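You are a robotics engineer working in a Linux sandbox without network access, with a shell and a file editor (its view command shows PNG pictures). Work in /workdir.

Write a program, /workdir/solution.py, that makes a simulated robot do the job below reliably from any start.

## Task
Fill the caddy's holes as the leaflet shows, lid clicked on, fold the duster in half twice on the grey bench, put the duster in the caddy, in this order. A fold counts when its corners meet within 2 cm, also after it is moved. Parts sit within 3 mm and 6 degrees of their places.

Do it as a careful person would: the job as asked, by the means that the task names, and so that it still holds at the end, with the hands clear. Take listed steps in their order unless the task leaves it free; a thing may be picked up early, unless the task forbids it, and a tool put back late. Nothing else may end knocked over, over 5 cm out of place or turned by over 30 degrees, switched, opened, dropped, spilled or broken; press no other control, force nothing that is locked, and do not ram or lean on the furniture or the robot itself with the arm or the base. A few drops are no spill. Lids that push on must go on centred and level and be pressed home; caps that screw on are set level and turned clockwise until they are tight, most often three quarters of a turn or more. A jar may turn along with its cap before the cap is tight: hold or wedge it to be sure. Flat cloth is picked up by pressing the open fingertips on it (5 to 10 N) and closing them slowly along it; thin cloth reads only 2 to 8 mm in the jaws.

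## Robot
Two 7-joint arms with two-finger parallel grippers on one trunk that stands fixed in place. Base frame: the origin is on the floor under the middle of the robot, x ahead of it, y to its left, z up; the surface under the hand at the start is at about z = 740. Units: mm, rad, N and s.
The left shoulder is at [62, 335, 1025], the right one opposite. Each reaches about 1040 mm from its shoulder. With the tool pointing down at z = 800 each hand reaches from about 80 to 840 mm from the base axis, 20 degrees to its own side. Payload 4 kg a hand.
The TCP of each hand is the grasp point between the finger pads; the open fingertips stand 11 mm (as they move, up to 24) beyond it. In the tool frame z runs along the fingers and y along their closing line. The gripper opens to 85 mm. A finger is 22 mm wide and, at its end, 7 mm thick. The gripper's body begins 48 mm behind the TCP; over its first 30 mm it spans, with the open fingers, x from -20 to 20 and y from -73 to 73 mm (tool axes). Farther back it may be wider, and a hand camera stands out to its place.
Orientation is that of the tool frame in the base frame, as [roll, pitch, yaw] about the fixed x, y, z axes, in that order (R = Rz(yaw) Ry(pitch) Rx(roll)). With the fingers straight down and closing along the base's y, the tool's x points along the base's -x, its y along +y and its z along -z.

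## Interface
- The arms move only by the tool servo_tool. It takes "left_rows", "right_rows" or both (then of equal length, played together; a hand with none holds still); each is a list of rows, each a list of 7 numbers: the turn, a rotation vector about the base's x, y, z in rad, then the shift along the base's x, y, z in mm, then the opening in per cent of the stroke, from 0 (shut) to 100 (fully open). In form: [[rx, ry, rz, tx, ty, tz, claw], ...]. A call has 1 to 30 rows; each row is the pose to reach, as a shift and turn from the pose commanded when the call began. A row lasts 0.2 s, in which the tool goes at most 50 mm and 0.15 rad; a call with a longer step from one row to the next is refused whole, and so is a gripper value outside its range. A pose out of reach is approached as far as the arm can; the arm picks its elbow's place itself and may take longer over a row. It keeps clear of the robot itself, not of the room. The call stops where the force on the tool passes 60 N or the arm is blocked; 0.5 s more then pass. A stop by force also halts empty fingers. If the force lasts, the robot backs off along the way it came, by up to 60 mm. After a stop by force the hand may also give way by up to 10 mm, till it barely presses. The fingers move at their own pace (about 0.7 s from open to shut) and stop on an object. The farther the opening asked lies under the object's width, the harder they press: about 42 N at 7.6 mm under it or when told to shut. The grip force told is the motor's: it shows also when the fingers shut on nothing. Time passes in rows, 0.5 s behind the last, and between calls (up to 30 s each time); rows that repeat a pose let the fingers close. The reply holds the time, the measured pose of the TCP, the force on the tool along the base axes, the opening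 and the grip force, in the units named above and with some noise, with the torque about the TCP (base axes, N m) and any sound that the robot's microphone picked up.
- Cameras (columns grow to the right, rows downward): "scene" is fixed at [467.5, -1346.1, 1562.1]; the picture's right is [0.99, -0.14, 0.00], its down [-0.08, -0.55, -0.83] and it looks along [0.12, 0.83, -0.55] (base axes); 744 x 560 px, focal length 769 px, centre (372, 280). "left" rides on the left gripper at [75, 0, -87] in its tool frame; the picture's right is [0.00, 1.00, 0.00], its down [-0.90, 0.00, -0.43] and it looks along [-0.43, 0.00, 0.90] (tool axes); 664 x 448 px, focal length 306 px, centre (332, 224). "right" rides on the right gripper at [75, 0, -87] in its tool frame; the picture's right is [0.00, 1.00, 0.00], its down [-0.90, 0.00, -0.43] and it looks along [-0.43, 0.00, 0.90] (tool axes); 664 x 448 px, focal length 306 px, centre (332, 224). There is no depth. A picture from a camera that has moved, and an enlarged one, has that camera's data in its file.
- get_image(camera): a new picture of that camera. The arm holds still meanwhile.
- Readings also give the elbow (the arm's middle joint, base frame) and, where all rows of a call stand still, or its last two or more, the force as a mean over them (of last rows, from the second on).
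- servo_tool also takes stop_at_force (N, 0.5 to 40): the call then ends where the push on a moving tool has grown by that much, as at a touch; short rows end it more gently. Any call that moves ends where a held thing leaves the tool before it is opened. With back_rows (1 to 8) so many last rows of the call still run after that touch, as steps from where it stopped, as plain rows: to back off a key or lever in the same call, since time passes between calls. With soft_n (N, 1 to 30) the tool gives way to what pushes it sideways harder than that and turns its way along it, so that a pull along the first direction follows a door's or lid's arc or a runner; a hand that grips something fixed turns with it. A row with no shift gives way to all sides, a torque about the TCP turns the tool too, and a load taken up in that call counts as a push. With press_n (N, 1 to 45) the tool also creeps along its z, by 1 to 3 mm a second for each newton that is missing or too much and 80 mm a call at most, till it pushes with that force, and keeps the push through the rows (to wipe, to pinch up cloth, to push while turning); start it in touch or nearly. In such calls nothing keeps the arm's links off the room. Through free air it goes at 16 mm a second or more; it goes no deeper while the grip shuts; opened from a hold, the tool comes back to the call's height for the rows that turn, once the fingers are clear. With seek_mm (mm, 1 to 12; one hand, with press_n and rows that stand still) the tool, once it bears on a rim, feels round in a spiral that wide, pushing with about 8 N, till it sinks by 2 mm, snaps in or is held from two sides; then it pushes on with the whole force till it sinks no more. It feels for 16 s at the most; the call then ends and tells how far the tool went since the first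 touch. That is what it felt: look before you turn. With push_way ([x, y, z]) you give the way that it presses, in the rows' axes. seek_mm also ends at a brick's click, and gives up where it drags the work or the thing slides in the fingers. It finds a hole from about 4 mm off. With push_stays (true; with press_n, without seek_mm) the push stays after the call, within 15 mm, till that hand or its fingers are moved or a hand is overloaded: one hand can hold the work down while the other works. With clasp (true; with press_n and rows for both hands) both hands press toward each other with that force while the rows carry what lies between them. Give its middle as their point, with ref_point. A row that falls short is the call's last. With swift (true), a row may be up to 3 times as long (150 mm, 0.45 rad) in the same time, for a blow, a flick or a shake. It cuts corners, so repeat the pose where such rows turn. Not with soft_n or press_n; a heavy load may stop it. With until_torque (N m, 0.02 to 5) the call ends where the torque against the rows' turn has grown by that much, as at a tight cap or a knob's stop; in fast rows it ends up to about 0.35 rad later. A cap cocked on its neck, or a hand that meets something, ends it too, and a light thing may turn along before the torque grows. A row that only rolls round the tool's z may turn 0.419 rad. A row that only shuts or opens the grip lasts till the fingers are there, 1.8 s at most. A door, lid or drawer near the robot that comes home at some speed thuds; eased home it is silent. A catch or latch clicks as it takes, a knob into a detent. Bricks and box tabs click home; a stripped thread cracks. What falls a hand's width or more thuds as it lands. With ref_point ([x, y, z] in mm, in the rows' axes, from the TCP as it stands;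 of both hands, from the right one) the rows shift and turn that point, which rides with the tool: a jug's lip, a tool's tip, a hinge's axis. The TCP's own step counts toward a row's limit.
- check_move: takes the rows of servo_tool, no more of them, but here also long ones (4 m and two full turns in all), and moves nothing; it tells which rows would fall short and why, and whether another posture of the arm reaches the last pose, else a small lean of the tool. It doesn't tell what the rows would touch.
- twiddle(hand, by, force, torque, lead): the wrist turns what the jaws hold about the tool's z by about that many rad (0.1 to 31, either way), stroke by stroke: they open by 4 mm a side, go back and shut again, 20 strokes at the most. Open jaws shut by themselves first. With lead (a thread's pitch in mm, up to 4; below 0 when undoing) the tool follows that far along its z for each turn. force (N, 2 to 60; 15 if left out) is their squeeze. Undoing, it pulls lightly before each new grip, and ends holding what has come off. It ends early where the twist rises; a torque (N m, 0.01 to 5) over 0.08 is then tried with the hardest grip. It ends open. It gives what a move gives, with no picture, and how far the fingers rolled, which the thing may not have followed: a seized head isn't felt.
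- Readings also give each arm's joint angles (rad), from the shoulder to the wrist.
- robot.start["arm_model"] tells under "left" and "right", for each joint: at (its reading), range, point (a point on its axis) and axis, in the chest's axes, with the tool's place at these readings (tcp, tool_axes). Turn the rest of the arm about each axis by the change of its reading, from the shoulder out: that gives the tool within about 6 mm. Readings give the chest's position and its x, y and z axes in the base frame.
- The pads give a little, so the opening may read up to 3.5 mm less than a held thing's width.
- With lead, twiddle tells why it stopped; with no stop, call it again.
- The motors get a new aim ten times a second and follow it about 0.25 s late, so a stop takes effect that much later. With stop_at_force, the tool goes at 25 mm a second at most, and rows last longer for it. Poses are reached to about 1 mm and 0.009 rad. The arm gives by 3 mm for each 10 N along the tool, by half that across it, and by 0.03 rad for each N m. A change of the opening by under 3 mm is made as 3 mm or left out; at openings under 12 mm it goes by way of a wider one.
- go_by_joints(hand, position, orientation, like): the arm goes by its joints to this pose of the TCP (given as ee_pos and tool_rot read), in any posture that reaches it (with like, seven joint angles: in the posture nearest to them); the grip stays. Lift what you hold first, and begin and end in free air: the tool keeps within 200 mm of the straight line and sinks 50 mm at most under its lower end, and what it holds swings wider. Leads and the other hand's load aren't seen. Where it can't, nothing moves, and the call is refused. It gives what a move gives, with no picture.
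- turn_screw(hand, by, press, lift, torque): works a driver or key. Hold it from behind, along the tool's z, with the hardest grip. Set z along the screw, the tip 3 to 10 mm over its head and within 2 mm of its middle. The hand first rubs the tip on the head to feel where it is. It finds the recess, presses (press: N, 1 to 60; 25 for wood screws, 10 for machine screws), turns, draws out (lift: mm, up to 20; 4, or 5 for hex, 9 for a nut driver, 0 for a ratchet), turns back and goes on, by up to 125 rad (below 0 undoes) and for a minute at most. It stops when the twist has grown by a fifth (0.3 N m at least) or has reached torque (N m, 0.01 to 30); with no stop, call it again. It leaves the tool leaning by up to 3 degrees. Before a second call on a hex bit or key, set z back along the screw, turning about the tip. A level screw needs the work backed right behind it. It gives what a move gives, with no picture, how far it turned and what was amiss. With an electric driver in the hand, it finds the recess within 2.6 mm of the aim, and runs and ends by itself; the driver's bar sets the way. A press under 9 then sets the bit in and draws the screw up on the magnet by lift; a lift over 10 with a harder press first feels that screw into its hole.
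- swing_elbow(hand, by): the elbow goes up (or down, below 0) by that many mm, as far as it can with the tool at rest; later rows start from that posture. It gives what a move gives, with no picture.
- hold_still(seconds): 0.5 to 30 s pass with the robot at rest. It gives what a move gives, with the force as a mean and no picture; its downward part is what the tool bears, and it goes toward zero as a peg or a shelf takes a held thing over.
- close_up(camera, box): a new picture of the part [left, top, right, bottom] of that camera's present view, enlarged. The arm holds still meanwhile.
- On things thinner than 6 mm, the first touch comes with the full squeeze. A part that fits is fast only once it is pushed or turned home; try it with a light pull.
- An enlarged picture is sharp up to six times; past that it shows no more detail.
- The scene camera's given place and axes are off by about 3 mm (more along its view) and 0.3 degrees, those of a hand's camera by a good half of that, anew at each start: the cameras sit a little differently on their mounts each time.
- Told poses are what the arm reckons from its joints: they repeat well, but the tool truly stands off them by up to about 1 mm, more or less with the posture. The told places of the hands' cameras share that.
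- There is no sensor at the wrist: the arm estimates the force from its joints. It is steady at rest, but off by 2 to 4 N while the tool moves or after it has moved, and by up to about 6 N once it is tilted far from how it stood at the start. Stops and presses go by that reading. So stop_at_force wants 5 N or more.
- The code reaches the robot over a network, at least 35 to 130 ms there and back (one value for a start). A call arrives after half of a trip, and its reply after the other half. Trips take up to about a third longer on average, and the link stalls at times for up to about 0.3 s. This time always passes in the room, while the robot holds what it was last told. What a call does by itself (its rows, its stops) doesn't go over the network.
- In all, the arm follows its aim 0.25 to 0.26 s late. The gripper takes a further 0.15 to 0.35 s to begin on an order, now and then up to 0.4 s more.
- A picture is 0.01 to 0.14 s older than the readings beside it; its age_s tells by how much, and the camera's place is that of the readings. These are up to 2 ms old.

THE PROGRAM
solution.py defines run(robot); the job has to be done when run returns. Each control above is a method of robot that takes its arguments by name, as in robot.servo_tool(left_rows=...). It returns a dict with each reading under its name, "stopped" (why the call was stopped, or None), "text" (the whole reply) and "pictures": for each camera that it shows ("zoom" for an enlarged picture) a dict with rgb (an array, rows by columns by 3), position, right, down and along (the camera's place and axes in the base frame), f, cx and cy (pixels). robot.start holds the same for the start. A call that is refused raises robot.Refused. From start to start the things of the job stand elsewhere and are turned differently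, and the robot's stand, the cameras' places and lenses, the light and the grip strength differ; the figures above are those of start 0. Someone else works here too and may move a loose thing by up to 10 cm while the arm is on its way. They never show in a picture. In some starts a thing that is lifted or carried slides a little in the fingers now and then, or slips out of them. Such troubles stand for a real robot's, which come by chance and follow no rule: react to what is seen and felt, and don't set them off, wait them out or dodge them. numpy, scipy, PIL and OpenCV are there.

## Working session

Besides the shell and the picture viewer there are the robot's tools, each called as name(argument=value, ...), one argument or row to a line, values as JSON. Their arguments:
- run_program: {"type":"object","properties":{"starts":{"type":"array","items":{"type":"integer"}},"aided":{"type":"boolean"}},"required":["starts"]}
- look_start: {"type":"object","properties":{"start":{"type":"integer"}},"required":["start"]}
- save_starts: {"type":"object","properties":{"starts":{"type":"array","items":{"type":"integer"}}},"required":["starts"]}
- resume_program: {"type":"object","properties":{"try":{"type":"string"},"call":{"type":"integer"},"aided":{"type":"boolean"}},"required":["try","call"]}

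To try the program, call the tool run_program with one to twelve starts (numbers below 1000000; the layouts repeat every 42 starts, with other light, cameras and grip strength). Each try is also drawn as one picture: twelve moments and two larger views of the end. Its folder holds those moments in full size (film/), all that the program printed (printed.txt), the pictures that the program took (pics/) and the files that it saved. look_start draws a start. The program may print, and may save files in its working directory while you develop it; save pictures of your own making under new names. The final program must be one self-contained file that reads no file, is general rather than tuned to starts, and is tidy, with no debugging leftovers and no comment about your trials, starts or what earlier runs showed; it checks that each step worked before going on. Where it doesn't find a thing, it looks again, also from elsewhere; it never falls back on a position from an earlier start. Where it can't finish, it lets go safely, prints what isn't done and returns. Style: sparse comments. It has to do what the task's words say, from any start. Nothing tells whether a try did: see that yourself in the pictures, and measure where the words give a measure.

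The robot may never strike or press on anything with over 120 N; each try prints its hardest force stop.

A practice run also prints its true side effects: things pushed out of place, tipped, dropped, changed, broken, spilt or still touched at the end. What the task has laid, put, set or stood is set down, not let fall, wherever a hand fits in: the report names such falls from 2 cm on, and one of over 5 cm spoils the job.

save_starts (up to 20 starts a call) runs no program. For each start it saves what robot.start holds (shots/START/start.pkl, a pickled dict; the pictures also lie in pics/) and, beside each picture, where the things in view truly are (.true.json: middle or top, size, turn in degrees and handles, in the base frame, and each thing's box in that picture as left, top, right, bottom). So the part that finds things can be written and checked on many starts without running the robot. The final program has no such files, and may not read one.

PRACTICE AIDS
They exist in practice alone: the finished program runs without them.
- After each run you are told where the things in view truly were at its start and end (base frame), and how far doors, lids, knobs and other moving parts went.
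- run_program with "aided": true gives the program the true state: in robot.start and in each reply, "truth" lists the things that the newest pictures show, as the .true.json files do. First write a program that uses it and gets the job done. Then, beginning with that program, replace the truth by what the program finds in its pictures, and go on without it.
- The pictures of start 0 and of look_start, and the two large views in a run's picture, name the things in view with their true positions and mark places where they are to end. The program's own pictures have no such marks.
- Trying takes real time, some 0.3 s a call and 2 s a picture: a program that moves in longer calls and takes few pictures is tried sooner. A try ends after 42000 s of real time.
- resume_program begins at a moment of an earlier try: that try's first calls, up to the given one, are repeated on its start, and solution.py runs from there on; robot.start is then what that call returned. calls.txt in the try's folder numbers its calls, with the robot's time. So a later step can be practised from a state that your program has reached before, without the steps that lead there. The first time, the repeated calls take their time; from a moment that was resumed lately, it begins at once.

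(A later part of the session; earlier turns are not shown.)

View /workdir/tmp/a.png

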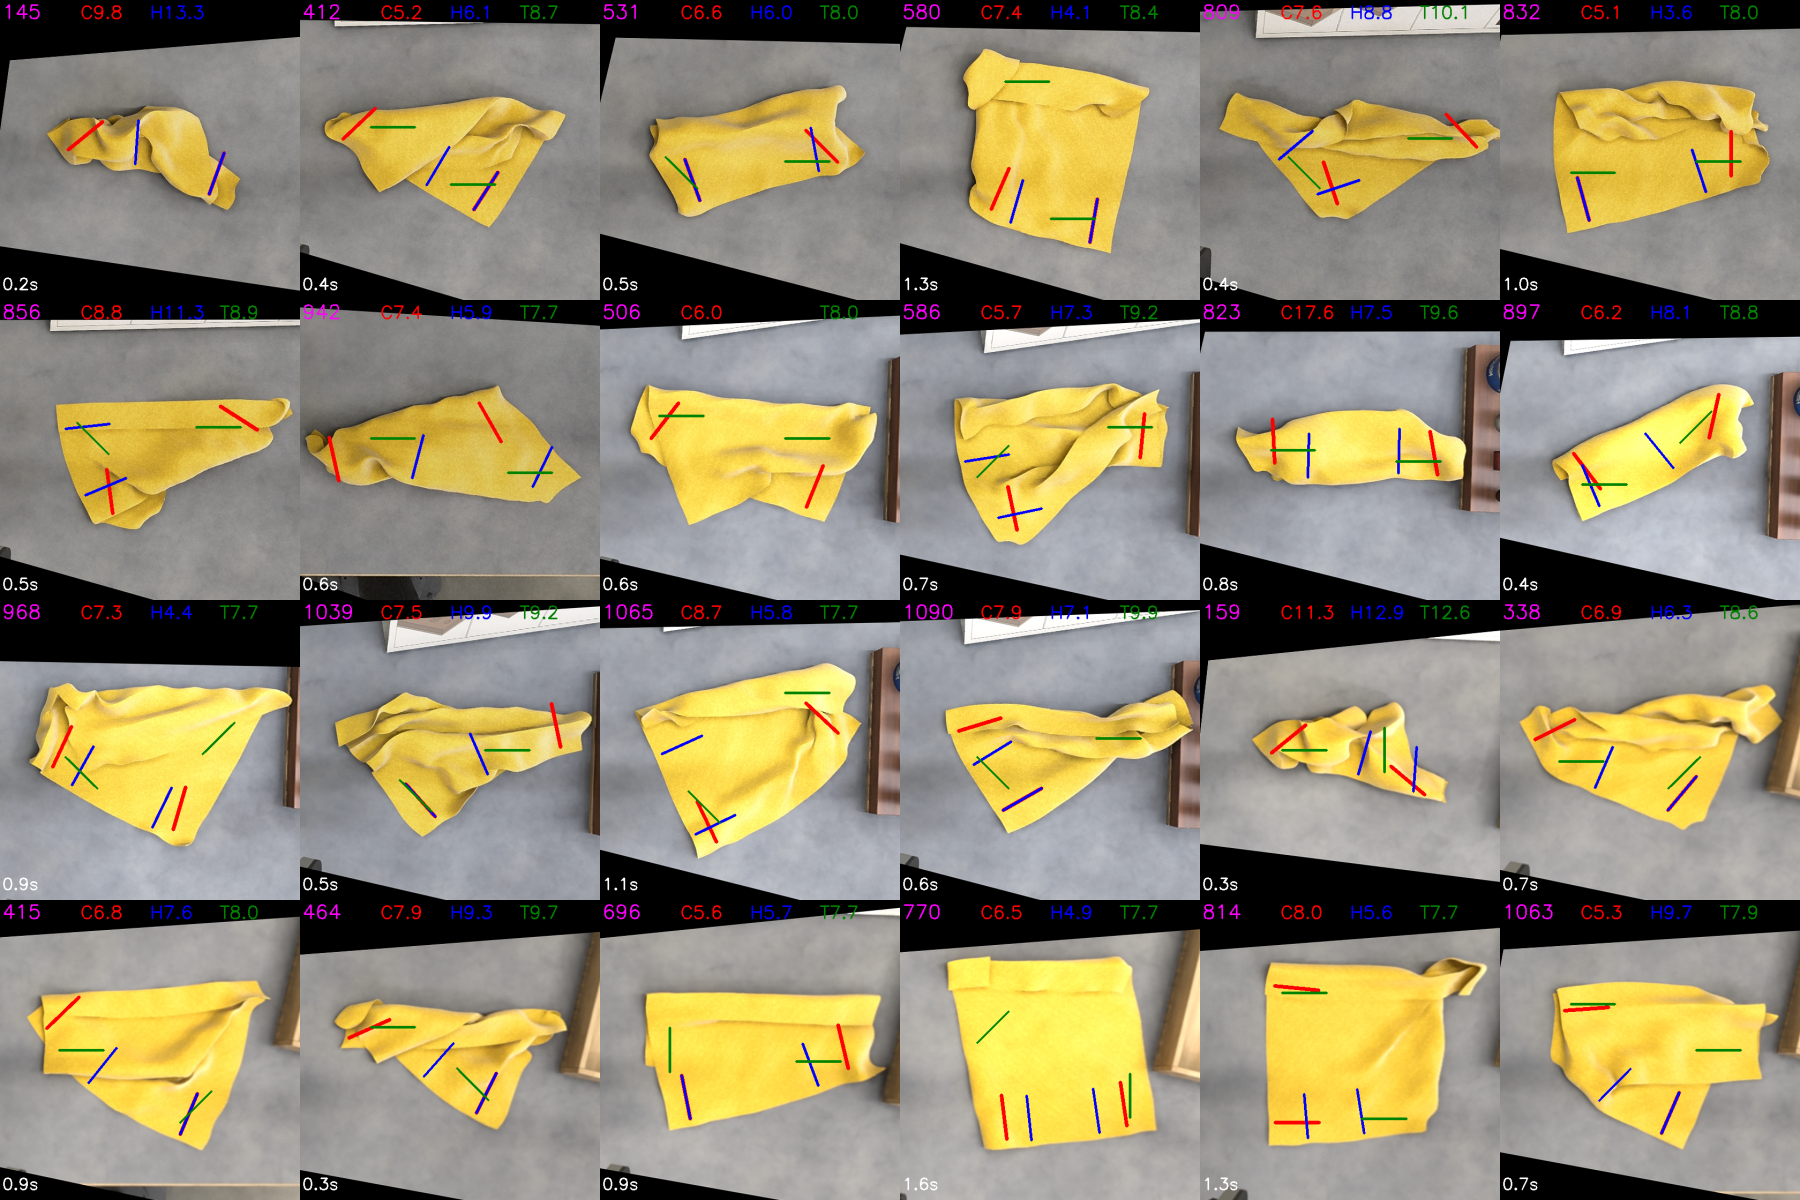

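```bash
cd /workdir && ls && wc -l src/*.py dev/*.py && cat src/e_outline.py
```

```text
dev
keep
pics
runs
shots
solution.py
src
start0
tmp
   314 src/a_motion.py
   386 src/b_vision.py
   376 src/c_world.py
   471 src/d_parts.py
   133 src/e_outline.py
   232 src/f_cloth.py
   278 src/g_brink.py
   378 src/h_duster.py
    32 src/i_run.py
   108 dev/aids.py
    27 dev/build.py
     8 dev/ed.py
    91 dev/env.py
    21 dev/folds.py
     6 dev/load.py
    46 dev/mock.py
    15 dev/mont.py
    14 dev/passes.py
    21 dev/rel.py
    24 dev/t_close.py
    21 dev/t_wide.py
  3002 total
CLOTH = 312.0
HALF = CLOTH / 2
CLOTH_Z = BENCH_Z + 1.5
RIDGE = 39.0
Tip = collections.namedtuple("Tip", "point outward doubt index")


def contrasts(view, pixels, fine, wide):
    """How much the light changes from pixel to pixel of a grid, across and along the lines that it shows."""
    gx, gy = np.gradient(cv2.GaussianBlur(sample(view.log[..., 1], pixels), (0, 0), fine))
    xx, xy, yy = (cv2.GaussianBlur(product, (0, 0), wide) for product in (gx * gx, gx * gy, gy * gy))
    return [np.sqrt(np.maximum(xx + yy + sign * np.hypot(xx - yy, 2 * xy), 0) / 2) for sign in (1, -1)]


def corner_gap(view, corner, z):
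    """How far apart the corners of the layers lie that a close view shows round a corner (x, y, outward)."""
    steps = np.arange(-30, 60, 0.25)
    pixels = view.project(out_of(corner + [0, 0, 0.75 * math.pi], lattice(steps, steps, [z]))).reshape(len(steps), -1, 2)
    cloth = cv2.GaussianBlur(sample(view.yellow().astype(np.float32), pixels), (0, 0), 2) > 0.5
    if cloth.mean() < 0.1:
        return math.inf
    strong, weak = contrasts(view, pixels, 0.7, 3)
    marks = ndimage.label(strong - weak > 1.5 * np.median(weak[cloth]) + 0.0005)[0]
    hems = (marks > 0) & (np.bincount(marks.ravel())[marks] > 20)
    fields = ndimage.label(ndimage.distance_transform_edt(cloth & ~hems) > 12)[0]
    top = steps[np.argwhere(fields == np.bincount(fields[fields > 0], minlength=1).argmax())]
    points, fullness = steps[np.argwhere(cloth)], cv2.GaussianBlur(cloth.astype(np.float32), (0, 0), 9)[cloth]
    foremost, *beside = [np.argmin(points @ way(angle)) for angle in (0.785, 0.25, 1.32)]
    tips = np.array([top[top.sum(1).argmin()] - 4, points[foremost]] + [points[i] for i in beside if fullness[i] < 0.41])
    return np.linalg.norm(tips[:, None] - tips, axis=2).max()


class Outline:
    """The duster's outline on the bench: anticlockwise points 2 mm apart round what all views show as yellow."""

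    def __init__(self, views, middle, z=CLOTH_Z, least=3000):
        steps = np.arange(-380, 380.0)
        places = at(middle, z) + np.dstack([*np.meshgrid(steps, steps), np.zeros((len(steps),) * 2)])
        pixels = [view.project(places).astype(np.float32) for view in views]
        seen = np.array([cv2.remap(view.open, p, None, cv2.INTER_LINEAR) > 0.99 for view, p in zip(views, pixels)])
        self.masks = [view.yellow().astype(np.float32) for view in views]
        yellow = np.array([cv2.remap(mask, p, None, cv2.INTER_LINEAR) for mask, p in zip(self.masks, pixels)])
        cover = cv2.GaussianBlur(np.where(seen, yellow, 1).min(0) * seen.any(0), (0, 0), 1.5) > 0.5
        contours = cv2.findContours(cover.astype(np.uint8), cv2.RETR_EXTERNAL, cv2.CHAIN_APPROX_NONE)[0]
        if not contours or max(map(cv2.contourArea, contours)) < least:
            raise Failed("the duster is not in sight")
        columns, rows = max(contours, key=cv2.contourArea)[::-1, 0].T
        self.views = self.close_views = views
        self.whole = ndimage.minimum_filter(seen.any(0), 9, mode="constant")[rows, columns].all()
        rough = ndimage.gaussian_filter1d(places[rows, columns, :2], 1.5, axis=0, mode="wrap")
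        run = np.r_[0, np.cumsum(np.linalg.norm(np.diff(rough, axis=0), axis=1))]
        self.points = np.stack([np.interp(np.arange(0, run[-1], 2), run, axis) for axis in rough.T], 1)
        moments = cv2.moments(self.points.astype(np.float32))
        self.area = moments["m00"]
        self.middle = np.array([moments["m10"], moments["m01"]]) / self.area

    def arm(self, index, first, last):
        """A point, the direction and the roughness of the stretch from first to last millimetre after a point."""
        some = self.points.take(index + np.arange(first // 2, last // 2, np.sign(last - first)), 0, mode="wrap")
        _, spread, directions = np.linalg.svd(some - some.mean(0), full_matrices=False)
        return some.mean(0), directions[0] * np.sign(directions[0] @ (some[-1] - some[0])), spread[1] / math.sqrt(len(some))

    def spill(self, index):
        """How far the views show the cloth beyond the outline round a point: little where its edge lies on the bench."""
        near = self.points.take(index + np.arange(-30, 31), 0, mode="wrap")
        fringe = near[:, None] - across(np.gradient(near, axis=0).T).T[:, None] * np.arange(0.5, 8, 0.5)[:, None]
        fringe = np.dstack([fringe, np.full(fringe.shape[:2], CLOTH_Z)])
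        return sum(sample(mask, view.project(fringe)).sum(1).mean() for mask, view in zip(self.masks, self.views))

    def crease(self, frame, length=36, width=62):
        """0 where the cloth is smooth round a place, up to 2 where a fold or an edge runs there."""
        steps = [np.arange(-size / 2, size / 2, 0.5) for size in (length, width)]
        places = out_of(frame, lattice(*steps, [CLOTH_Z])).reshape(len(steps[0]), -1, 3)
        found = [contrasts(view, view.project(places), 1.4, 4) for view in self.close_views]
        return np.interp(np.mean([np.sqrt(strong ** 2 - weak ** 2).max() for strong, weak in found]), (0.008, 0.02, 0.06), (0, 1.3, 2))

    def tip(self, index):
        """A point of the outline, with the doubt that it is a flat corner: about 1 for a sure one, 3 for an even chance."""
        point, angles = self.points[index], []
        for reach in (100, 44):
            (_, back, rough), (_, ahead, rougher) = self.arm(index, -4, -reach), self.arm(index, 4, reach)
            angles.append(((bearing(back) - bearing(ahead)) % (2 * math.pi), max(rough, rougher)))
        (wide, roughness), (angle, _) = angles
        outward = bearing(-back - ahead)
        fan = [at(point - r * way(outward + a * angle), CLOTH_Z) for r in range(14, 60, 4) for a in np.linspace(-0.35, 0.35, 7)]
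        doubt = 0.8 * abs(wide - math.pi / 2) + 0.3 * abs(angle - math.pi / 2) + 0.2 * roughness
        shading = np.mean([sample(cv2.GaussianBlur(view.tones[..., 2], (0, 0), 1.2), view.project(fan)).std() for view in self.views])
        return Tip(point, outward, doubt + 0.25 * self.spill(index) + 9 * min(shading, 0.2), index)

    def hems(self):
        """Points on straight stretches of the outline, with the doubt that they are on a flat single edge."""
        for index in range(0, len(self.points), 8):
            if self.arm(index, -44, 44)[2] < 2.5:
                point, along, roughness = self.arm(index, -30, 30)
                outward = bearing(along) - math.pi / 2
                crease = self.crease(at(point - RIDGE * way(outward), bearing(along)))
                yield Tip(point, outward, 0.6 + 0.3 * roughness + 0.25 * self.spill(index) + crease, index)

    def is_straight(self, first, second):
        """Whether the outline runs straight from one of its points on to another."""
        between = np.roll(self.points, -first.index, 0)[:(second.index - first.index) % len(self.points)] - first.point
        chord = second.point - first.point
        return len(between) < 0.56 * norm(chord) and np.abs(between @ across(unit(chord))).max(initial=0) < 4 + norm(chord) / 22

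    def depth(self, point):
        return cv2.pointPolygonTest(self.points.astype(np.float32), tuple(map(float, point[:2])), True)

    def tips(self):
        before, after = (np.roll(self.points, k, 0) - self.points for k in (9, -9))
        angles = (np.arctan2(*before.T[::-1]) - np.arctan2(*after.T[::-1])) % (2 * math.pi)
        return [self.tip(i) for i in np.flatnonzero((angles < 2.5) & (angles == ndimage.minimum_filter1d(angles, 21, mode="wrap")))]

    def corner(self, near, within):
        """The point that stands out most round a corner of about this place and direction."""
        close = np.linalg.norm(self.points - near[:2], axis=1) < within + 25
        point = self.points[np.argmax(np.where(close, self.points @ way(near[2]), -math.inf))]
        if norm(point - near[:2]) > within:
            raise Failed("the duster's corner is not where it should be")
        return point

    def bluntness(self, point):
        """How far the outline stays behind the meeting of the two edges that run to a corner of it."""
        index = np.linalg.norm(self.points - point, axis=1).argmin()
        (one, back, _), (other, ahead, _) = self.arm(index, -34, -74), self.arm(index, 34, 74)
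        meeting = one + back * np.linalg.lstsq(np.c_[back, -ahead], other - one, rcond=None)[0][0]
        return -self.depth(meeting)

    def box(self, yaw):
        """The frame, turned nearly by yaw, and the size of the tightest rectangle."""
        yaw += wrap(math.radians(cv2.minAreaRect(self.points.astype(np.float32))[2]) - yaw, math.pi / 2)
        local = np.array(into(np.array([0, 0, yaw]), self.points))
        note("box", np.ptp(local, axis=1), self.area / np.ptp(local, axis=1).prod())
        return at(out_of(np.array([0, 0, yaw]), (local.min(1) + local.max(1)) / 2), yaw), np.ptp(local, axis=1)
```

```bash
cd /workdir && cat src/f_cloth.py && cat src/g_brink.py
```

```text
PRESS = {"press_n": 10, "push_way": [0, 0, -1]}


class Slipped(Failed):
    pass


def tip_pose(tip, axes, width=2.0):
    """The pose of a hand whose fingertips are at a point."""
    return tip - fingertip(width) * axes[:, 2] + (8 * abs(axes[2, 0]) + (width / 2 + 6) * abs(axes[2, 1])) * UP, axes


def gap(balls, others):
    return float((np.linalg.norm(balls[:, None, :3] - others[:, :3], axis=2) - others[:, 3] - balls[:, 3:]).min())


def posed_arm(hand, pos, axes, width, joints=None):
    joints = plain_posture(hand, pos, axes) if joints is None else joints
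    return np.r_[placed(hand_balls(width), pos, axes), forearm_balls(hand, joints)]


def moved(spot, start, goal):
    """Where a spot (x, y, yaw) gets to as it rides with a frame from start to goal."""
    return at(out_of(goal, into(start, spot)), spot[2] + goal[2] - start[2])


def ahead(frame, by):
    return frame + at(by * way(frame[2]), 0)


def corners_of(edge, length):
    """The corners at the right and at the left end of an edge."""
    return [at(out_of(edge, (0, side * length / 2)), edge[2] + side * math.pi / 4) for side in (-1, 1)]


def corner_spot(tip, edge):
    """Where to pinch a corner so that the ridge runs along the held edge."""
    side = math.copysign(math.pi / 4, wrap(tip.outward - edge))
    return at(tip.point - RIDGE * way(tip.outward - side) - 30 * way(tip.outward + side), tip.outward + side)


def carrying(hand, spot, height, tilt=0.0):
    """The cost and the pose of the easy way nearest to a tilt to have the fingertips over a spot (x, y, heading)."""
    outward = unit(spot[:2] - SHOULDER[hand][:2])
    poses = [(abs(lean), tip_pose(at(spot, BENCH_Z + height), leaning(spot[2], tilt + lean * outward))) for lean in np.arange(-4, 12) / 10]
    return cheapest([(lean + 2 * strain(hand, *pose) ** 6, pose) for lean, pose in poses])


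def splay(spots, hand, more):
    """The lean that keeps a hand off the other one."""
    inward = spots.get(OTHER[hand], spots[hand])[:2] - spots[hand][:2]
    return unit(inward) * max(0.0, 240 - norm(inward)) / 420 + more * unit(unit(inward) - [0, SIDE[hand]])


class Hands:
    """Pinches cloth up, carries it and lets it go. A spot is x, y and the heading of a hand."""

    def __init__(self, place):
        self.place, self.rig = place, place.rig
        self.opening = 60.0

    def tip(self, hand):
        return self.rig.pos(hand) + fingertip(self.rig.width(hand)) * self.rig.axes(hand)[:, 2]

    def fault(self, routes, width):
        """By how much the arms would miss their room or their reach on these routes."""
        rig, tracks = self.rig, {hand: [] for hand in routes}
        for legs in zip(*(rig.legs(hand, goals) for hand, goals in routes.items())):
            count = max(2 + int(length / 35 + angle / 0.25) for _, length, angle in legs)
            for hand, (pose, _, _) in zip(routes, legs):
                tracks[hand] += map(pose, np.linspace(0, 1, count)[1:])
        arms, worst = {hand: itertools.repeat(self.place.arm_balls(hand)) for hand in HANDS}, 0.0
        for hand, poses in tracks.items():
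            postures = rehearse(hand, rig.joints(hand), poses)
            arms[hand] = [posed_arm(hand, *pose, width, joints) for pose, joints in zip(poses, postures)]
            worst = max(worst, 2 - self.place.clearance(np.concatenate(arms[hand])), 60 * (max(map(joint_strain, postures)) - 1.3))
            worst > 0 and note("FAULT", hand, self.place.clearance(np.concatenate(arms[hand])), max(postures, key=joint_strain), int(np.argmax(list(map(joint_strain, postures)))), len(postures))
        min(map(gap, arms["left"], arms["right"])) < 12 and note("FAULT gap", min(map(gap, arms["left"], arms["right"])), np.argmin(list(map(gap, arms["left"], arms["right"]))), len(poses))
        return max(worst, 12 - min(map(gap, arms["left"], arms["right"])))

    def approaches(self, poses):
        """Routes for both hands to their poses: straight, or with one hand coming in last from its own side."""
        yield {hand: [pose] for hand, pose in poses.items()}
        for share, late in itertools.product((0.3, 0.7), HANDS):
            pos, axes = poses[late]
            aside = pos + share * (PARK[late][0] - pos)
            swing = wrap(bearing(aside - SHOULDER[late]) - bearing(pos - SHOULDER[late]))
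            yield {late: [(aside, turn(swing * UP) @ axes), poses[late]], OTHER[late]: [poses[OTHER[late]]] * 2}

    def go(self, poses, claw):
        """Brings both empty hands to their poses."""
        rig = self.rig
        for allowed in (0, 6):
            for hand in HANDS:
                self.place.straighten(hand, 25 - 3 * allowed)
            routes = next((one for one in self.approaches(poses) if self.fault(one, claw) <= allowed), None)
            if routes:
                rig.follow(routes, dict.fromkeys(HANDS, claw))
                if all(rig.is_at(hand, *poses[hand]) for hand in HANDS):
                    return
            self.withdraw()
        raise Failed("the hands did not reach their places")

    def withdraw(self):
        """Takes the hands away from each other and parks them."""
        for hand in sorted(HANDS, key=lambda hand: self.fault({hand: [PARK[hand]]}, STROKE)):
            route = {hand: [(0.6 * self.rig.pos(hand) + 0.4 * PARK[hand][0], None)]}
            if self.fault(route, self.rig.width(hand)) <= 8:
                self.rig.follow(route)
            self.place.park(hand)

    def stances(self, hand, spot, heading):
        """The ways to set a hand's fingertips on a spot, as (cost, axes, balls)."""
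        found = []
        for pitch in (0, 0.1, -0.1, 0.2, -0.2, 0.4, -0.4, 0.6, -0.6, 0.8):
            pos, axes = tip_pose(at(spot, BENCH_Z), leaning(heading, pitch * way(spot[2])), self.opening)
            effort = max(strain(hand, pos, axes), strain(hand, pos + 70 * UP, axes))
            if effort < 1:
                balls = posed_arm(hand, pos, axes, self.opening)
                room = self.place.clearance(balls)
                balls[-4:, 3] += (15, 28, 35, 35)  # the elbow may sag
                if room > 4:
                    found.append((1.5 * effort ** 2 + max(2 * pitch, -5 * pitch) + max(0, 15 - room) / 6, axes, balls))
        return found

    def plan(self, spots, ends):
        """The cost and the (spot, axes) of the best pinches at these spots, or half a turn from them, that can be taken to the ends."""
        choices = []
        for hand, spot in spots.items():
            choices.append([])
            for swing in ([0, 0, 0], [0, 0, math.pi]):
                roll = wrap(spot[2] + swing[2] - bearing(spot[:2] - SHOULDER[hand][:2]))
                last = roll + ends[hand][2] - spot[2] - wrap(bearing(ends[hand] - SHOULDER[hand]) - bearing(spot - SHOULDER[hand]))
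                stances = self.stances(hand, spot, spot[2] + swing[2]) if abs(last) < 2.3 else []
                later = carrying(hand, ends[hand] + swing, 0)[0] if stances else math.inf
                if later < 2.5:
                    choices[-1] += [(cost + later + 0.2 * (abs(roll) + abs(last)), spot + swing, *rest) for cost, *rest in stances]
        for chosen in sorted(itertools.product(*choices), key=lambda some: sum(option[0] for option in some)):
            if len(chosen) == 1 or gap(chosen[0][3], chosen[1][3]) > 18:
                return sum(option[0] for option in chosen), {hand: option[1:3] for hand, option in zip(spots, chosen)}
        return math.inf, None

    def over(self, plan, height):
        return {hand: tip_pose(at(spot, BENCH_Z + height), axes, self.opening) for hand, (spot, axes) in plan.items()}

    def stroke(self, shifts, opening, rows, **options):
        """Moves the fingertips evenly along the bench while the jaws go to an opening."""
        rig = self.rig
        rig.play({hand: [(rig.pos(hand) + t * at(shift, 0), rig.axes(hand), rig.claw[hand] + t * (opening - rig.claw[hand]))
                         for t in np.minimum(np.arange(1, rows + 2) / rows, 1)] for hand, shift in shifts.items()}, **options)

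    def lift(self, hands, by=70, speed=120):
        self.rig.follow({hand: [(self.rig.pos(hand) + by * UP, None)] for hand in hands}, speed=speed)

    def touch(self, plan, thickness):
        for height, speed in ((thickness + 6, 80), (thickness, 14)):
            self.rig.follow({hand: [pose] for hand, pose in self.over(plan, height).items()}, speed=speed)
        self.rig.jaws(dict.fromkeys(plan, self.opening), 1, **PRESS)

    def pinch(self, plan, shifts):
        """Presses the open fingertips on their spots, shuts them along the bench and lifts what they have gathered."""
        rig = self.rig
        self.touch(plan, 1)
        self.stroke(shifts, 0, 11, **PRESS)
        for _ in range(2):
            stuck = {hand: rig.width(hand) for hand in plan if rig.width(hand) > 20}
            if stuck:
                rig.claw.update(stuck)
                rig.jaws(dict.fromkeys(stuck, 0), 7, **PRESS)
        note("shut", [rig.width(h) for h in plan])
        self.lift(plan, 40, 60)
        note("pinched", [rig.width(h) for h in plan], [round(float(rig.axes(h)[2, 0]), 1) for h in plan])
        self.check_hold(plan)

    def check_hold(self, hands):
        if min(map(self.rig.width, hands)) < 0.5:
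            raise Slipped("the duster is not in the jaws")

    def sweep(self, choices, speed=130, tilt=0.0):
        """Carries the cloth through the first list of stops that the arms have room for; a stop is a height and spots."""
        for stops, more in itertools.product(choices, (0, 0.15, 0.3, 0.5)):
            routes = {hand: [carrying(hand, spots[hand], height, tilt + splay(spots, hand, more))[1] for height, spots in stops]
                      for hand in stops[0][1]}
            if self.fault(routes, 2) <= 10 * more:
                break
        else:
            raise Failed("the arms have no room to carry the duster")
        try:
            self.rig.reach(routes, speed=speed)
        finally:
            self.check_hold(routes)

    def release(self, hands, direction, depth, rise=4):
        """Lets a held edge slide off the leading fingers and wipes it down with the others."""
        steps = (0, 0), (0, 0), (0, 1), (3, 4), (depth + 15, rise), (depth + 20, 80)
        routes = {hand: [(self.rig.pos(hand) + at(forward * direction, up), None) for forward, up in steps] for hand in hands}
        self.rig.follow(routes, dict.fromkeys(hands, 26), 40)

    def span(self):
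        return norm(self.tip("left") - self.tip("right"))

    def stretch(self, most):
        """Takes the hands apart in small steps until the cloth between them pulls; the first steps show the slack reading."""
        rig, span, pulls = self.rig, self.span(), []
        line, poses = unit(self.tip("left") - self.tip("right")), {hand: (rig.pos(hand), rig.axes(hand)) for hand in HANDS}
        for now in np.arange(min(span, most) - 20, most + 1, 8):
            rig.play({hand: [(pos + (now - span) / 2 * SIDE[hand] * line, axes, 0)] * 3 for hand, (pos, axes) in poses.items()})
            self.check_hold(HANDS)
            pulls.append((rig.force("right") - rig.force("left")) @ line / 2)
            if len(pulls) > 3:
                before, pull = pulls[-2:] - np.median(pulls[1:-1])
                if pull > 2.2 or min(before, pull) > 1:
                    break
        note("pulls", span, now, np.array(pulls))
        return now - 10

    def let_go(self, middle):
        """Sets down whatever the hands hold of the duster round a place."""
        rig = self.rig
        shut = [hand for hand in HANDS if rig.claw[hand] == 0]
        full = [hand for hand in shut if rig.width(hand) > 0.5]
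        held = np.mean([self.tip(hand) for hand in full], 0) if full else at(middle, BENCH_Z)
        if held[2] > BENCH_Z + 60:
            for share, height in ((1, 25), (0.6, 60), (0.3, 60), (1, 200)):
                spots = {hand: at(self.tip(hand)[:2] + share * (middle - held[:2]), split_axes(rig.axes(hand))[0]) for hand in shut}
                routes = {hand: [carrying(hand, spots[hand], h)[1] for h in (held[2] - BENCH_Z, height)] for hand in shut}
                if self.fault(routes, 50) <= 2:
                    rig.follow(routes, speed=120)
                    break
        if shut:
            rig.jaws(dict.fromkeys(shut, 50), 3)
        rig.follow({hand: [(at(rig.pos(hand), max(rig.pos(hand)[2], 870)), None)] for hand in HANDS})
PLATE_EDGE = 160.0
INSET = 14.0
OVERHANG = 16.0
DEPTH = 16.0
CORNER_OVERHANG = 26.0
CORNER_DEPTH = 26.0
QUARTER = np.array([0, 0, math.pi / 2])
FORWARD = np.array([1.0, 0.0])
Lane = collections.namedtuple("Lane", "cost y width tilt upright")


def rolled(axes, angle):
    """A tool orientation with its fingertips swung away from the robot."""
    return turn([0, -angle, 0]) @ axes


class Brink:
    """Work at the bench's front edge, where a finger gets under all layers of the cloth that stands out over it.

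    A step is the forward shift and the height of the nearer fingertip from a hand's point, and the hand's tilt.
    """

    def __init__(self, hands):
        self.hands, self.place, self.rig = hands, hands.place, hands.rig
        bench = self.place.bench
        self.x = bench[0] - BENCH_HALF[0] + bench[1] * bench[2]
        self.upright, self.points, self.insets, self.misses = {}, {}, {}, 0
        self.wide, self.narrow = (cheapest(self.lanes(width)) for width in (CLOTH, HALF))
        self.lane = self.narrow

    def sight_rim(self, views):
        """Takes the edge's exact place from the light rim along it."""
        xs, found = self.place.bench[0] - BENCH_HALF[0] + np.arange(-14, 20, 0.25), []
        for view in views:
            pixels = view.project(lattice(xs, np.arange(-200, 260, 10), [BENCH_Z]).reshape(len(xs), -1, 3))
            tones = sample(view.tones, pixels)[:, (sample(view.open, pixels) > 0.9).all(0)]
            if tones.shape[1] > 15:
                light = np.median(tones[..., 0] + tones[..., 2], 1)
                ridge = light[12:-12] - np.maximum(light[:-24], light[24:])
                found += [xs[12 + ridge.argmax()] - 3.5] * bool(ridge.max() > 0.08)
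        if len(found) == len(views):
            self.x = np.mean(found)

    def pose(self, hand, step, width=2.0):
        forward, height, tilt = step
        if self.x < PLATE_EDGE + 85:  # the knuckle has to stay above the robot's plate
            floor = 35 * self.upright[hand][1, 2] ** 2 - 43.5
            tilt = min(tilt, max(0.4, (height - floor) / 50)) if width == STROKE else tilt
            height = max(height, floor + 50 * tilt)
        axes = rolled(self.upright[hand], tilt)
        tip = at(self.points[hand] + forward * FORWARD, BENCH_Z + height)
        return tip + width / 2 * rolled(np.eye(3), tilt)[:, 0] - fingertip(width) * axes[:, 2], axes

    def effort(self, hand, point, upright, step):
        """The cost of a step for a hand that stands so at this point, and the balls that it fills."""
        self.points, self.upright = {hand: np.array(point)}, {hand: upright}
        pose = self.pose(hand, step)
        worst, balls = strain(hand, *pose), placed(hand_balls(70), *pose)
        return 50 * worst if worst > 1.1 else worst ** 4 + max(0, 15 - self.place.clearance(balls)) / 4, balls

    def lanes(self, width):
        """The places along the edge where both hands can take cloth of this width; cameras face inward where they fit."""
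        for y, tilt in itertools.product(np.arange(-160, 241, 20), (0.5, 0.45, 0.4, 0.35)):
            room = self.place.room_on_bench(lattice(np.linspace(40, CLOTH - 10, 7), np.linspace(-width, width, 5) / 2) + [self.x, y]).min()
            cost = 12 * (0.5 - tilt) + abs(y) / 300 + (max(0, (35 if width == HALF else 15) - room) / 18) ** 2
            options = {hand: [] for hand in HANDS}
            for hand, wrist in itertools.product(HANDS, np.arange(-176, 600, 12)) if cost < 6 else ():
                tip = y + (width / 2 - INSET) * SIDE[hand]
                if abs(tip - wrist * SIDE[hand]) < 200:
                    slant = math.asin((tip - wrist * SIDE[hand]) / (WRIST_TO_TCP + fingertip(2)))
                    upright = leaning(SIDE[hand] * math.copysign(math.pi / 2, 200 - width), (0, slant))
                    effort, balls = self.effort(hand, (self.x, tip), upright, (-7, 5, tilt))
                    options[hand] += [(effort + abs(slant) + 5 * slant ** 2, upright, balls)] * bool(effort < 4)
            for left, right in sorted(itertools.product(*options.values()), key=lambda pair: pair[0][0] + pair[1][0]):
                if gap(left[2], right[2]) > (14 if width == CLOTH else -5):
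                    yield Lane(cost + left[0] + right[0], y, width, tilt, {"left": left[1], "right": right[1]})
                    break

    def splayed(self, span):
        """The upright stances in which the hands keep off each other with their fingertips so far apart."""
        return {hand: turn([-SIDE[hand] * max(0, 126 - span) / 500, 0, 0]) @ axes for hand, axes in self.lane.upright.items()}

    def pair_up(self, span=None):
        span = span or self.lane.width - 2 * INSET
        self.upright = self.splayed(span)
        self.points = {hand: np.array([self.x, self.lane.y + span / 2 * SIDE[hand]]) for hand in HANDS}

    def go(self, *steps, width=0.0, speed=70):
        routes = {hand: [self.pose(hand, step, max(width, 2)) for step in steps] for hand in self.points}
        self.rig.reach(routes, dict.fromkeys(routes, width), speed)

    def easy(self, forward, height, tilt):
        """The step with the tilt nearest to this one that the arms reach with ease."""
        def cost(step):
            return abs(step[2] - tilt) + 2 * max(strain(hand, *self.pose(hand, step)) for hand in self.points) ** 6
        return min(((forward, height, other) for other in np.arange(-0.6, 0.61, 0.05)), key=cost)

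    def face_to_face(self):
        """Brings the hands over the wide lane with their elbows out."""
        self.lane = self.wide
        self.pair_up()
        step = self.easy(40, 110, 0.2)
        self.hands.go({hand: (self.pose(hand, step)[0], tool_axes(-SIDE[hand])) for hand in HANDS}, 4)
        self.go(step, width=4, speed=185)
        for hand in HANDS:
            self.rig.unwind(hand, *self.pose(hand, step), plain_posture(hand, *self.pose(hand, step), 0.45))

    @contextlib.contextmanager
    def side_by_side(self):
        """Has the hands over the narrow lane with their wrists bent backward, which lets them tilt both ways there."""
        rig, self.lane = self.rig, self.narrow
        apart = {hand: (at((430, 230 * SIDE[hand]), 960), leaning(SIDE[hand] * math.pi / 2, 0.15 * FORWARD)) for hand in HANDS}
        self.hands.go({hand: (pos, tool_axes(0.0)) for hand, (pos, _) in apart.items()}, 4)
        try:
            for hand, pose in apart.items():
                rig.unwind(hand, *pose, backhand_posture(hand, *pose, np.interp(self.x, (265, 365), (0.8, 0.55))))
            self.pair_up()
            self.go(self.easy(40, 110, 0.2), width=4, speed=185)
            yield
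        finally:
            if rig.claw["left"] == 0:
                with contextlib.suppress(Failed):
                    self.pair_up()
                    self.go(self.easy(60, 120, 0.2), self.easy(200, 30, 0))
                rig.jaws(dict.fromkeys(HANDS, 40), 3)
            rig.follow({hand: [(at(rig.pos(hand), max(rig.pos(hand)[2], 860)), None), pose] for hand, pose in apart.items()})
            for (hand, (pos, _)), more in itertools.product(apart.items(), (0, 60, 120)):
                if rig.joints(hand)[5] < 0:
                    with contextlib.suppress(Failed):
                        rig.unwind(hand, pos + [more, more * SIDE[hand], more], tool_axes(0.0))

    def draw(self, corners, inset, overhang, stretch=0.0):
        """Slides the cloth with the shut fingertips until these corners of it stand out over the edge."""
        rig, line = self.rig, corners["left"] - corners["right"]
        start = np.array([*np.mean(list(corners.values()), 0), wrap(bearing(line) - math.pi / 2), norm(line)])
        goal = np.array([self.x - overhang, self.lane.y, 0, np.clip(self.lane.width - 4, norm(line), norm(line) + stretch)])

        def poses(frame, height):
            spin, reach = turn(frame[2] * UP), frame[3] / 2 - 16
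            return {hand: tip_pose(at(out_of(frame, (inset, reach * SIDE[hand])), BENCH_Z + height), spin @ rolled(axes, 0.15))
                    for hand, axes in self.splayed(2 * reach).items()}
        rig.reach({hand: [(at(rig.pos(hand), max(rig.pos(hand)[2], pos[2])), None), (pos, axes)]
                   for hand, (pos, axes) in poses(start, 45).items()}, dict.fromkeys(HANDS, 4))
        for height, speed in ((12, 80), (4, 14)):
            rig.follow({hand: [pose] for hand, pose in poses(start, height).items()}, speed=speed)
        rig.jaws(dict.fromkeys(HANDS, 4), **PRESS)
        sunk = {hand: rig.pos(hand)[2] - pos[2] for hand, (pos, _) in poses(start, 4).items()}
        rows = [poses(start + t * (goal - start), 4) for t in [*eased(3 + int(norm((goal - start) * [1, 1, 250, 1]) / 9)), 1]]
        rig.play({hand: [(row[hand][0] + sunk[hand] * UP, row[hand][1], 4) for row in rows] for hand in HANDS}, **PRESS)
        self.hands.lift(HANDS, 40)

    def sight(self, hand, point, z, radius=70):
        return Outline([self.rig.peer(hand, at(point, z), radius)], point[:2], z, 300)

    def scoop(self, depth, path, tilt):
        """Raises the overhanging edge at the hands' points with the nearer fingers and shuts the others on it.

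        The path gives the heights and the forward shifts of the place on the pads, so deep in the jaws, that meets the edge.
        """
        droop, rise = -path[0][0], path[0][-1]
        width = min(STROKE, (depth + droop + 4) / math.sin(tilt))
        forward, low = depth * math.sin(tilt), -depth * math.cos(tilt)
        self.go((forward - 22, 25, tilt), (forward - 14, low - droop / 2, tilt), (forward - 2, low - droop, tilt), width=width)
        rows = [((forward + np.interp(h, *path), low + h, tilt), width, width) for h in np.linspace(-droop, rise, 12)]
        (forward, height, _), count = rows[-1][0], int(width / 3.3)
        for row in range(count + 3):
            asked, now = np.interp((row + 1, row - 0.5), (0, count), (width, 0))
            rows.append(((forward + max(0, 5 - now / 2), height + max(0, 3 - now / 4), tilt), max(now, 2), asked))
        for some in (rows[:12], rows[12:]):
            self.rig.play({hand: [(*self.pose(hand, step, now), asked) for step, now, asked in some] for hand in self.points})
        if max(map(self.rig.width, self.points)) > 8:
            self.rig.jaws(dict.fromkeys(self.points, 0), 4)
        note("scooped", list(map(self.rig.width, self.points)))
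        if not all(0.5 < self.rig.width(hand) < 8 for hand in self.points):
            self.misses += 1
            self.go((forward + 6, height, tilt), width=30)
            self.go((-14, height - 10, tilt), (-20, height + 30, tilt), width=width)
            raise Failed("the duster's edge did not come into the jaws")
        self.misses = 0

    def overhang(self, outline, y):
        """The outermost point of the cloth in the way of a finger at y."""
        return np.array([outline.points[np.abs(outline.points[:, 1] - y) < 9, 0].min(initial=self.x + 30), y])

    def end_corners(self, x):
        return dict(zip(HANDS, corners_of(np.array([x, self.lane.y, math.pi]), self.lane.width - 4)))

    def draw_back(self, inset, overhang=OVERHANG):
        """Slides overhanging cloth back onto the bench, pressing so far in from its edge."""
        self.draw({hand: corner[:2] for hand, corner in self.end_corners(self.x - overhang).items()}, inset, -35)

    def take_edge(self, corners, length, fold_side=None):
        """Draws two corners of the cloth out over the edge and takes them by their faces, keeping off the bulge of a fold."""
        self.insets = {hand: (40.0 if hand == fold_side else INSET + 2) + 5 * (self.misses % 3) for hand in HANDS}
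        overhang = OVERHANG + (0, 5, 2)[self.misses % 3]
        try:
            for _ in range(2):
                self.draw(corners, 50, overhang, 35)
                cnote(self, "drawn")
                self.pair_up()
                self.go((-35, 25, self.lane.tilt), width=70, speed=120)
                for hand, corner in self.end_corners(self.x - overhang).items():
                    outline = self.sight(hand, corner, CLOTH_Z)
                    corners[hand] = outline.corner(corner, 40)
                    self.points[hand] = self.overhang(outline, corners[hand][1] - self.insets[hand] * SIDE[hand])
                note("near", self.x, *self.points.values())
                if all(x < self.x - 9 for x, _ in self.points.values()) and norm(corners["left"] - corners["right"]) > self.lane.width - 16:
                    break
            else:
                raise Failed("the duster does not stand out flat over the edge")
            self.points = {hand: np.array([min(x, self.x - 11), y]) for hand, (x, y) in self.points.items()}
            span = self.points["left"][1] - self.points["right"][1]
            self.upright = self.splayed(span)
            self.scoop(DEPTH, ((-14, 0, 14, 18), (-2, 0, 1, 4)), self.lane.tilt)
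        except Failed:
            self.draw_back(length - 60)
            raise
        self.pair_up(span)
        self.go((-5, 80, 0.3), (-20, 180, 0.05), (30, 155, 0), speed=90)
        self.hands.check_hold(HANDS)
        cnote(self, "high")

    def lay_on(self, length, leader):
        """Lays the held end of a strip on its other end, the leading hand's corner most exactly."""
        span, far = self.points["left"][1] - self.points["right"][1], np.array([self.x + length - 140, self.lane.y, 0])
        corners = {hand: self.sight(hand, corner, CLOTH_Z, 90).corner(corner, 55) for hand, corner in zip(HANDS[::-1], corners_of(far, HALF))}
        note("far", *corners.values())
        side = corners[leader][1] - self.insets[leader] * SIDE[leader]
        self.points = {hand: np.array([corners[hand][0] - DEPTH - 11, side + (hand != leader) * span * SIDE[hand]]) for hand in HANDS}
        tilt = self.easy(25, 40, -0.6)[2]
        self.go(self.easy(-65, 110, -0.3), (-20, 55, tilt), (0, 20, tilt))
        dev_held(self.hands)
        self.hands.release(HANDS, FORWARD, DEPTH)

    def corner_stands(self, hand):
        """Where along the edge and how slanted a hand can take the corner of a packet, as (cost, hand, y, slant)."""
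        for y, slant in lattice(self.narrow.y + np.arange(-160, 161, 20), np.arange(-4, 5) / 10):
            room = self.place.room_on_bench(lattice(self.x + np.array([135, 180]), [y])).min()
            effort = self.effort(hand, (self.x, y), leaning(-SIDE[hand] * math.pi / 2, (0, slant)), (10, 32, 0.5))[0]
            yield 2 * effort + 8 * abs(slant) + abs(y - self.narrow.y) / 200 + max(0, 130 - room) / 8, hand, y, slant

    def present(self, corner, y):
        """Turns the packet under the open fingertips until this corner of it stands out over the edge."""
        rig, hands = self.rig, self.hands
        start = ahead(corner, -92)
        goal = np.array([self.x - CORNER_OVERHANG + 92, y, start[2] + wrap(math.pi - start[2])])
        hands.opening = STROKE
        plan = cheapest([hands.plan({hand: start + QUARTER}, {hand: goal + QUARTER}) for hand in HANDS])[1]
        if plan is None:
            raise Failed("no hand gets at the duster")
        (hand, (_, axes)), = plan.items()
        hands.go({**PARK, **hands.over(plan, 70)}, STROKE)
        hands.touch(plan, 4)
        offset, turned = rig.pos(hand) - at(start, 0), goal + [45, 0, 0]
        rows = [start + t * (turned - start) for t in eased(30)] + [turned + t * (goal - turned) for t in [*eased(8), 1]]
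        spins = [turn((row[2] - start[2]) * UP) for row in rows]
        rig.play({hand: [(at(row, 0) + spin @ offset, spin @ axes, STROKE) for row, spin in zip(rows, spins)]}, **PRESS)
        hands.lift([hand], 120)

    def take_corner(self, hand, y, slant):
        """Takes the overhanging corner of the packet, all layers of it, and lifts it until the packet hangs."""
        self.upright = {hand: leaning(-SIDE[hand] * math.pi / 2, (0, slant))}
        self.points = {hand: np.array([self.x - CORNER_OVERHANG, y])}
        high = self.pose(hand, (30, 150, 0.5), STROKE)
        self.place.park(OTHER[hand])
        self.rig.unwind(hand, *high, plain_posture(hand, *high, 0.3))
        self.go((-15, 35, 0.5), width=STROKE, speed=120)
        outline = self.sight(hand, self.points[hand] + 20 * FORWARD, CLOTH_Z + 1, 90)
        near = outline.points[np.linalg.norm(outline.points - self.points[hand], axis=1) < 60]
        if abs(near[:, 0].min(initial=self.x) - self.x + CORNER_OVERHANG) > 12:
            raise Failed("the duster does not stand out over the edge")
        self.points[hand] = np.array([near[:, 0].min(), ((near @ [-1, 1]).max() - (near @ [-1, -1]).max()) / 2])
        note("corner", self.x, self.points[hand])
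        self.scoop(CORNER_DEPTH, ((-16, 0, 20, 36), (-2, 0, 2, 9)), 0.5)
        dev_held(self.hands)
        self.points[hand][0] = self.x
        self.go((15, 80, 0.3), self.easy(70, 170, 0.1), self.easy(110, 270, 0), speed=90)
        self.hands.check_hold([hand])
```

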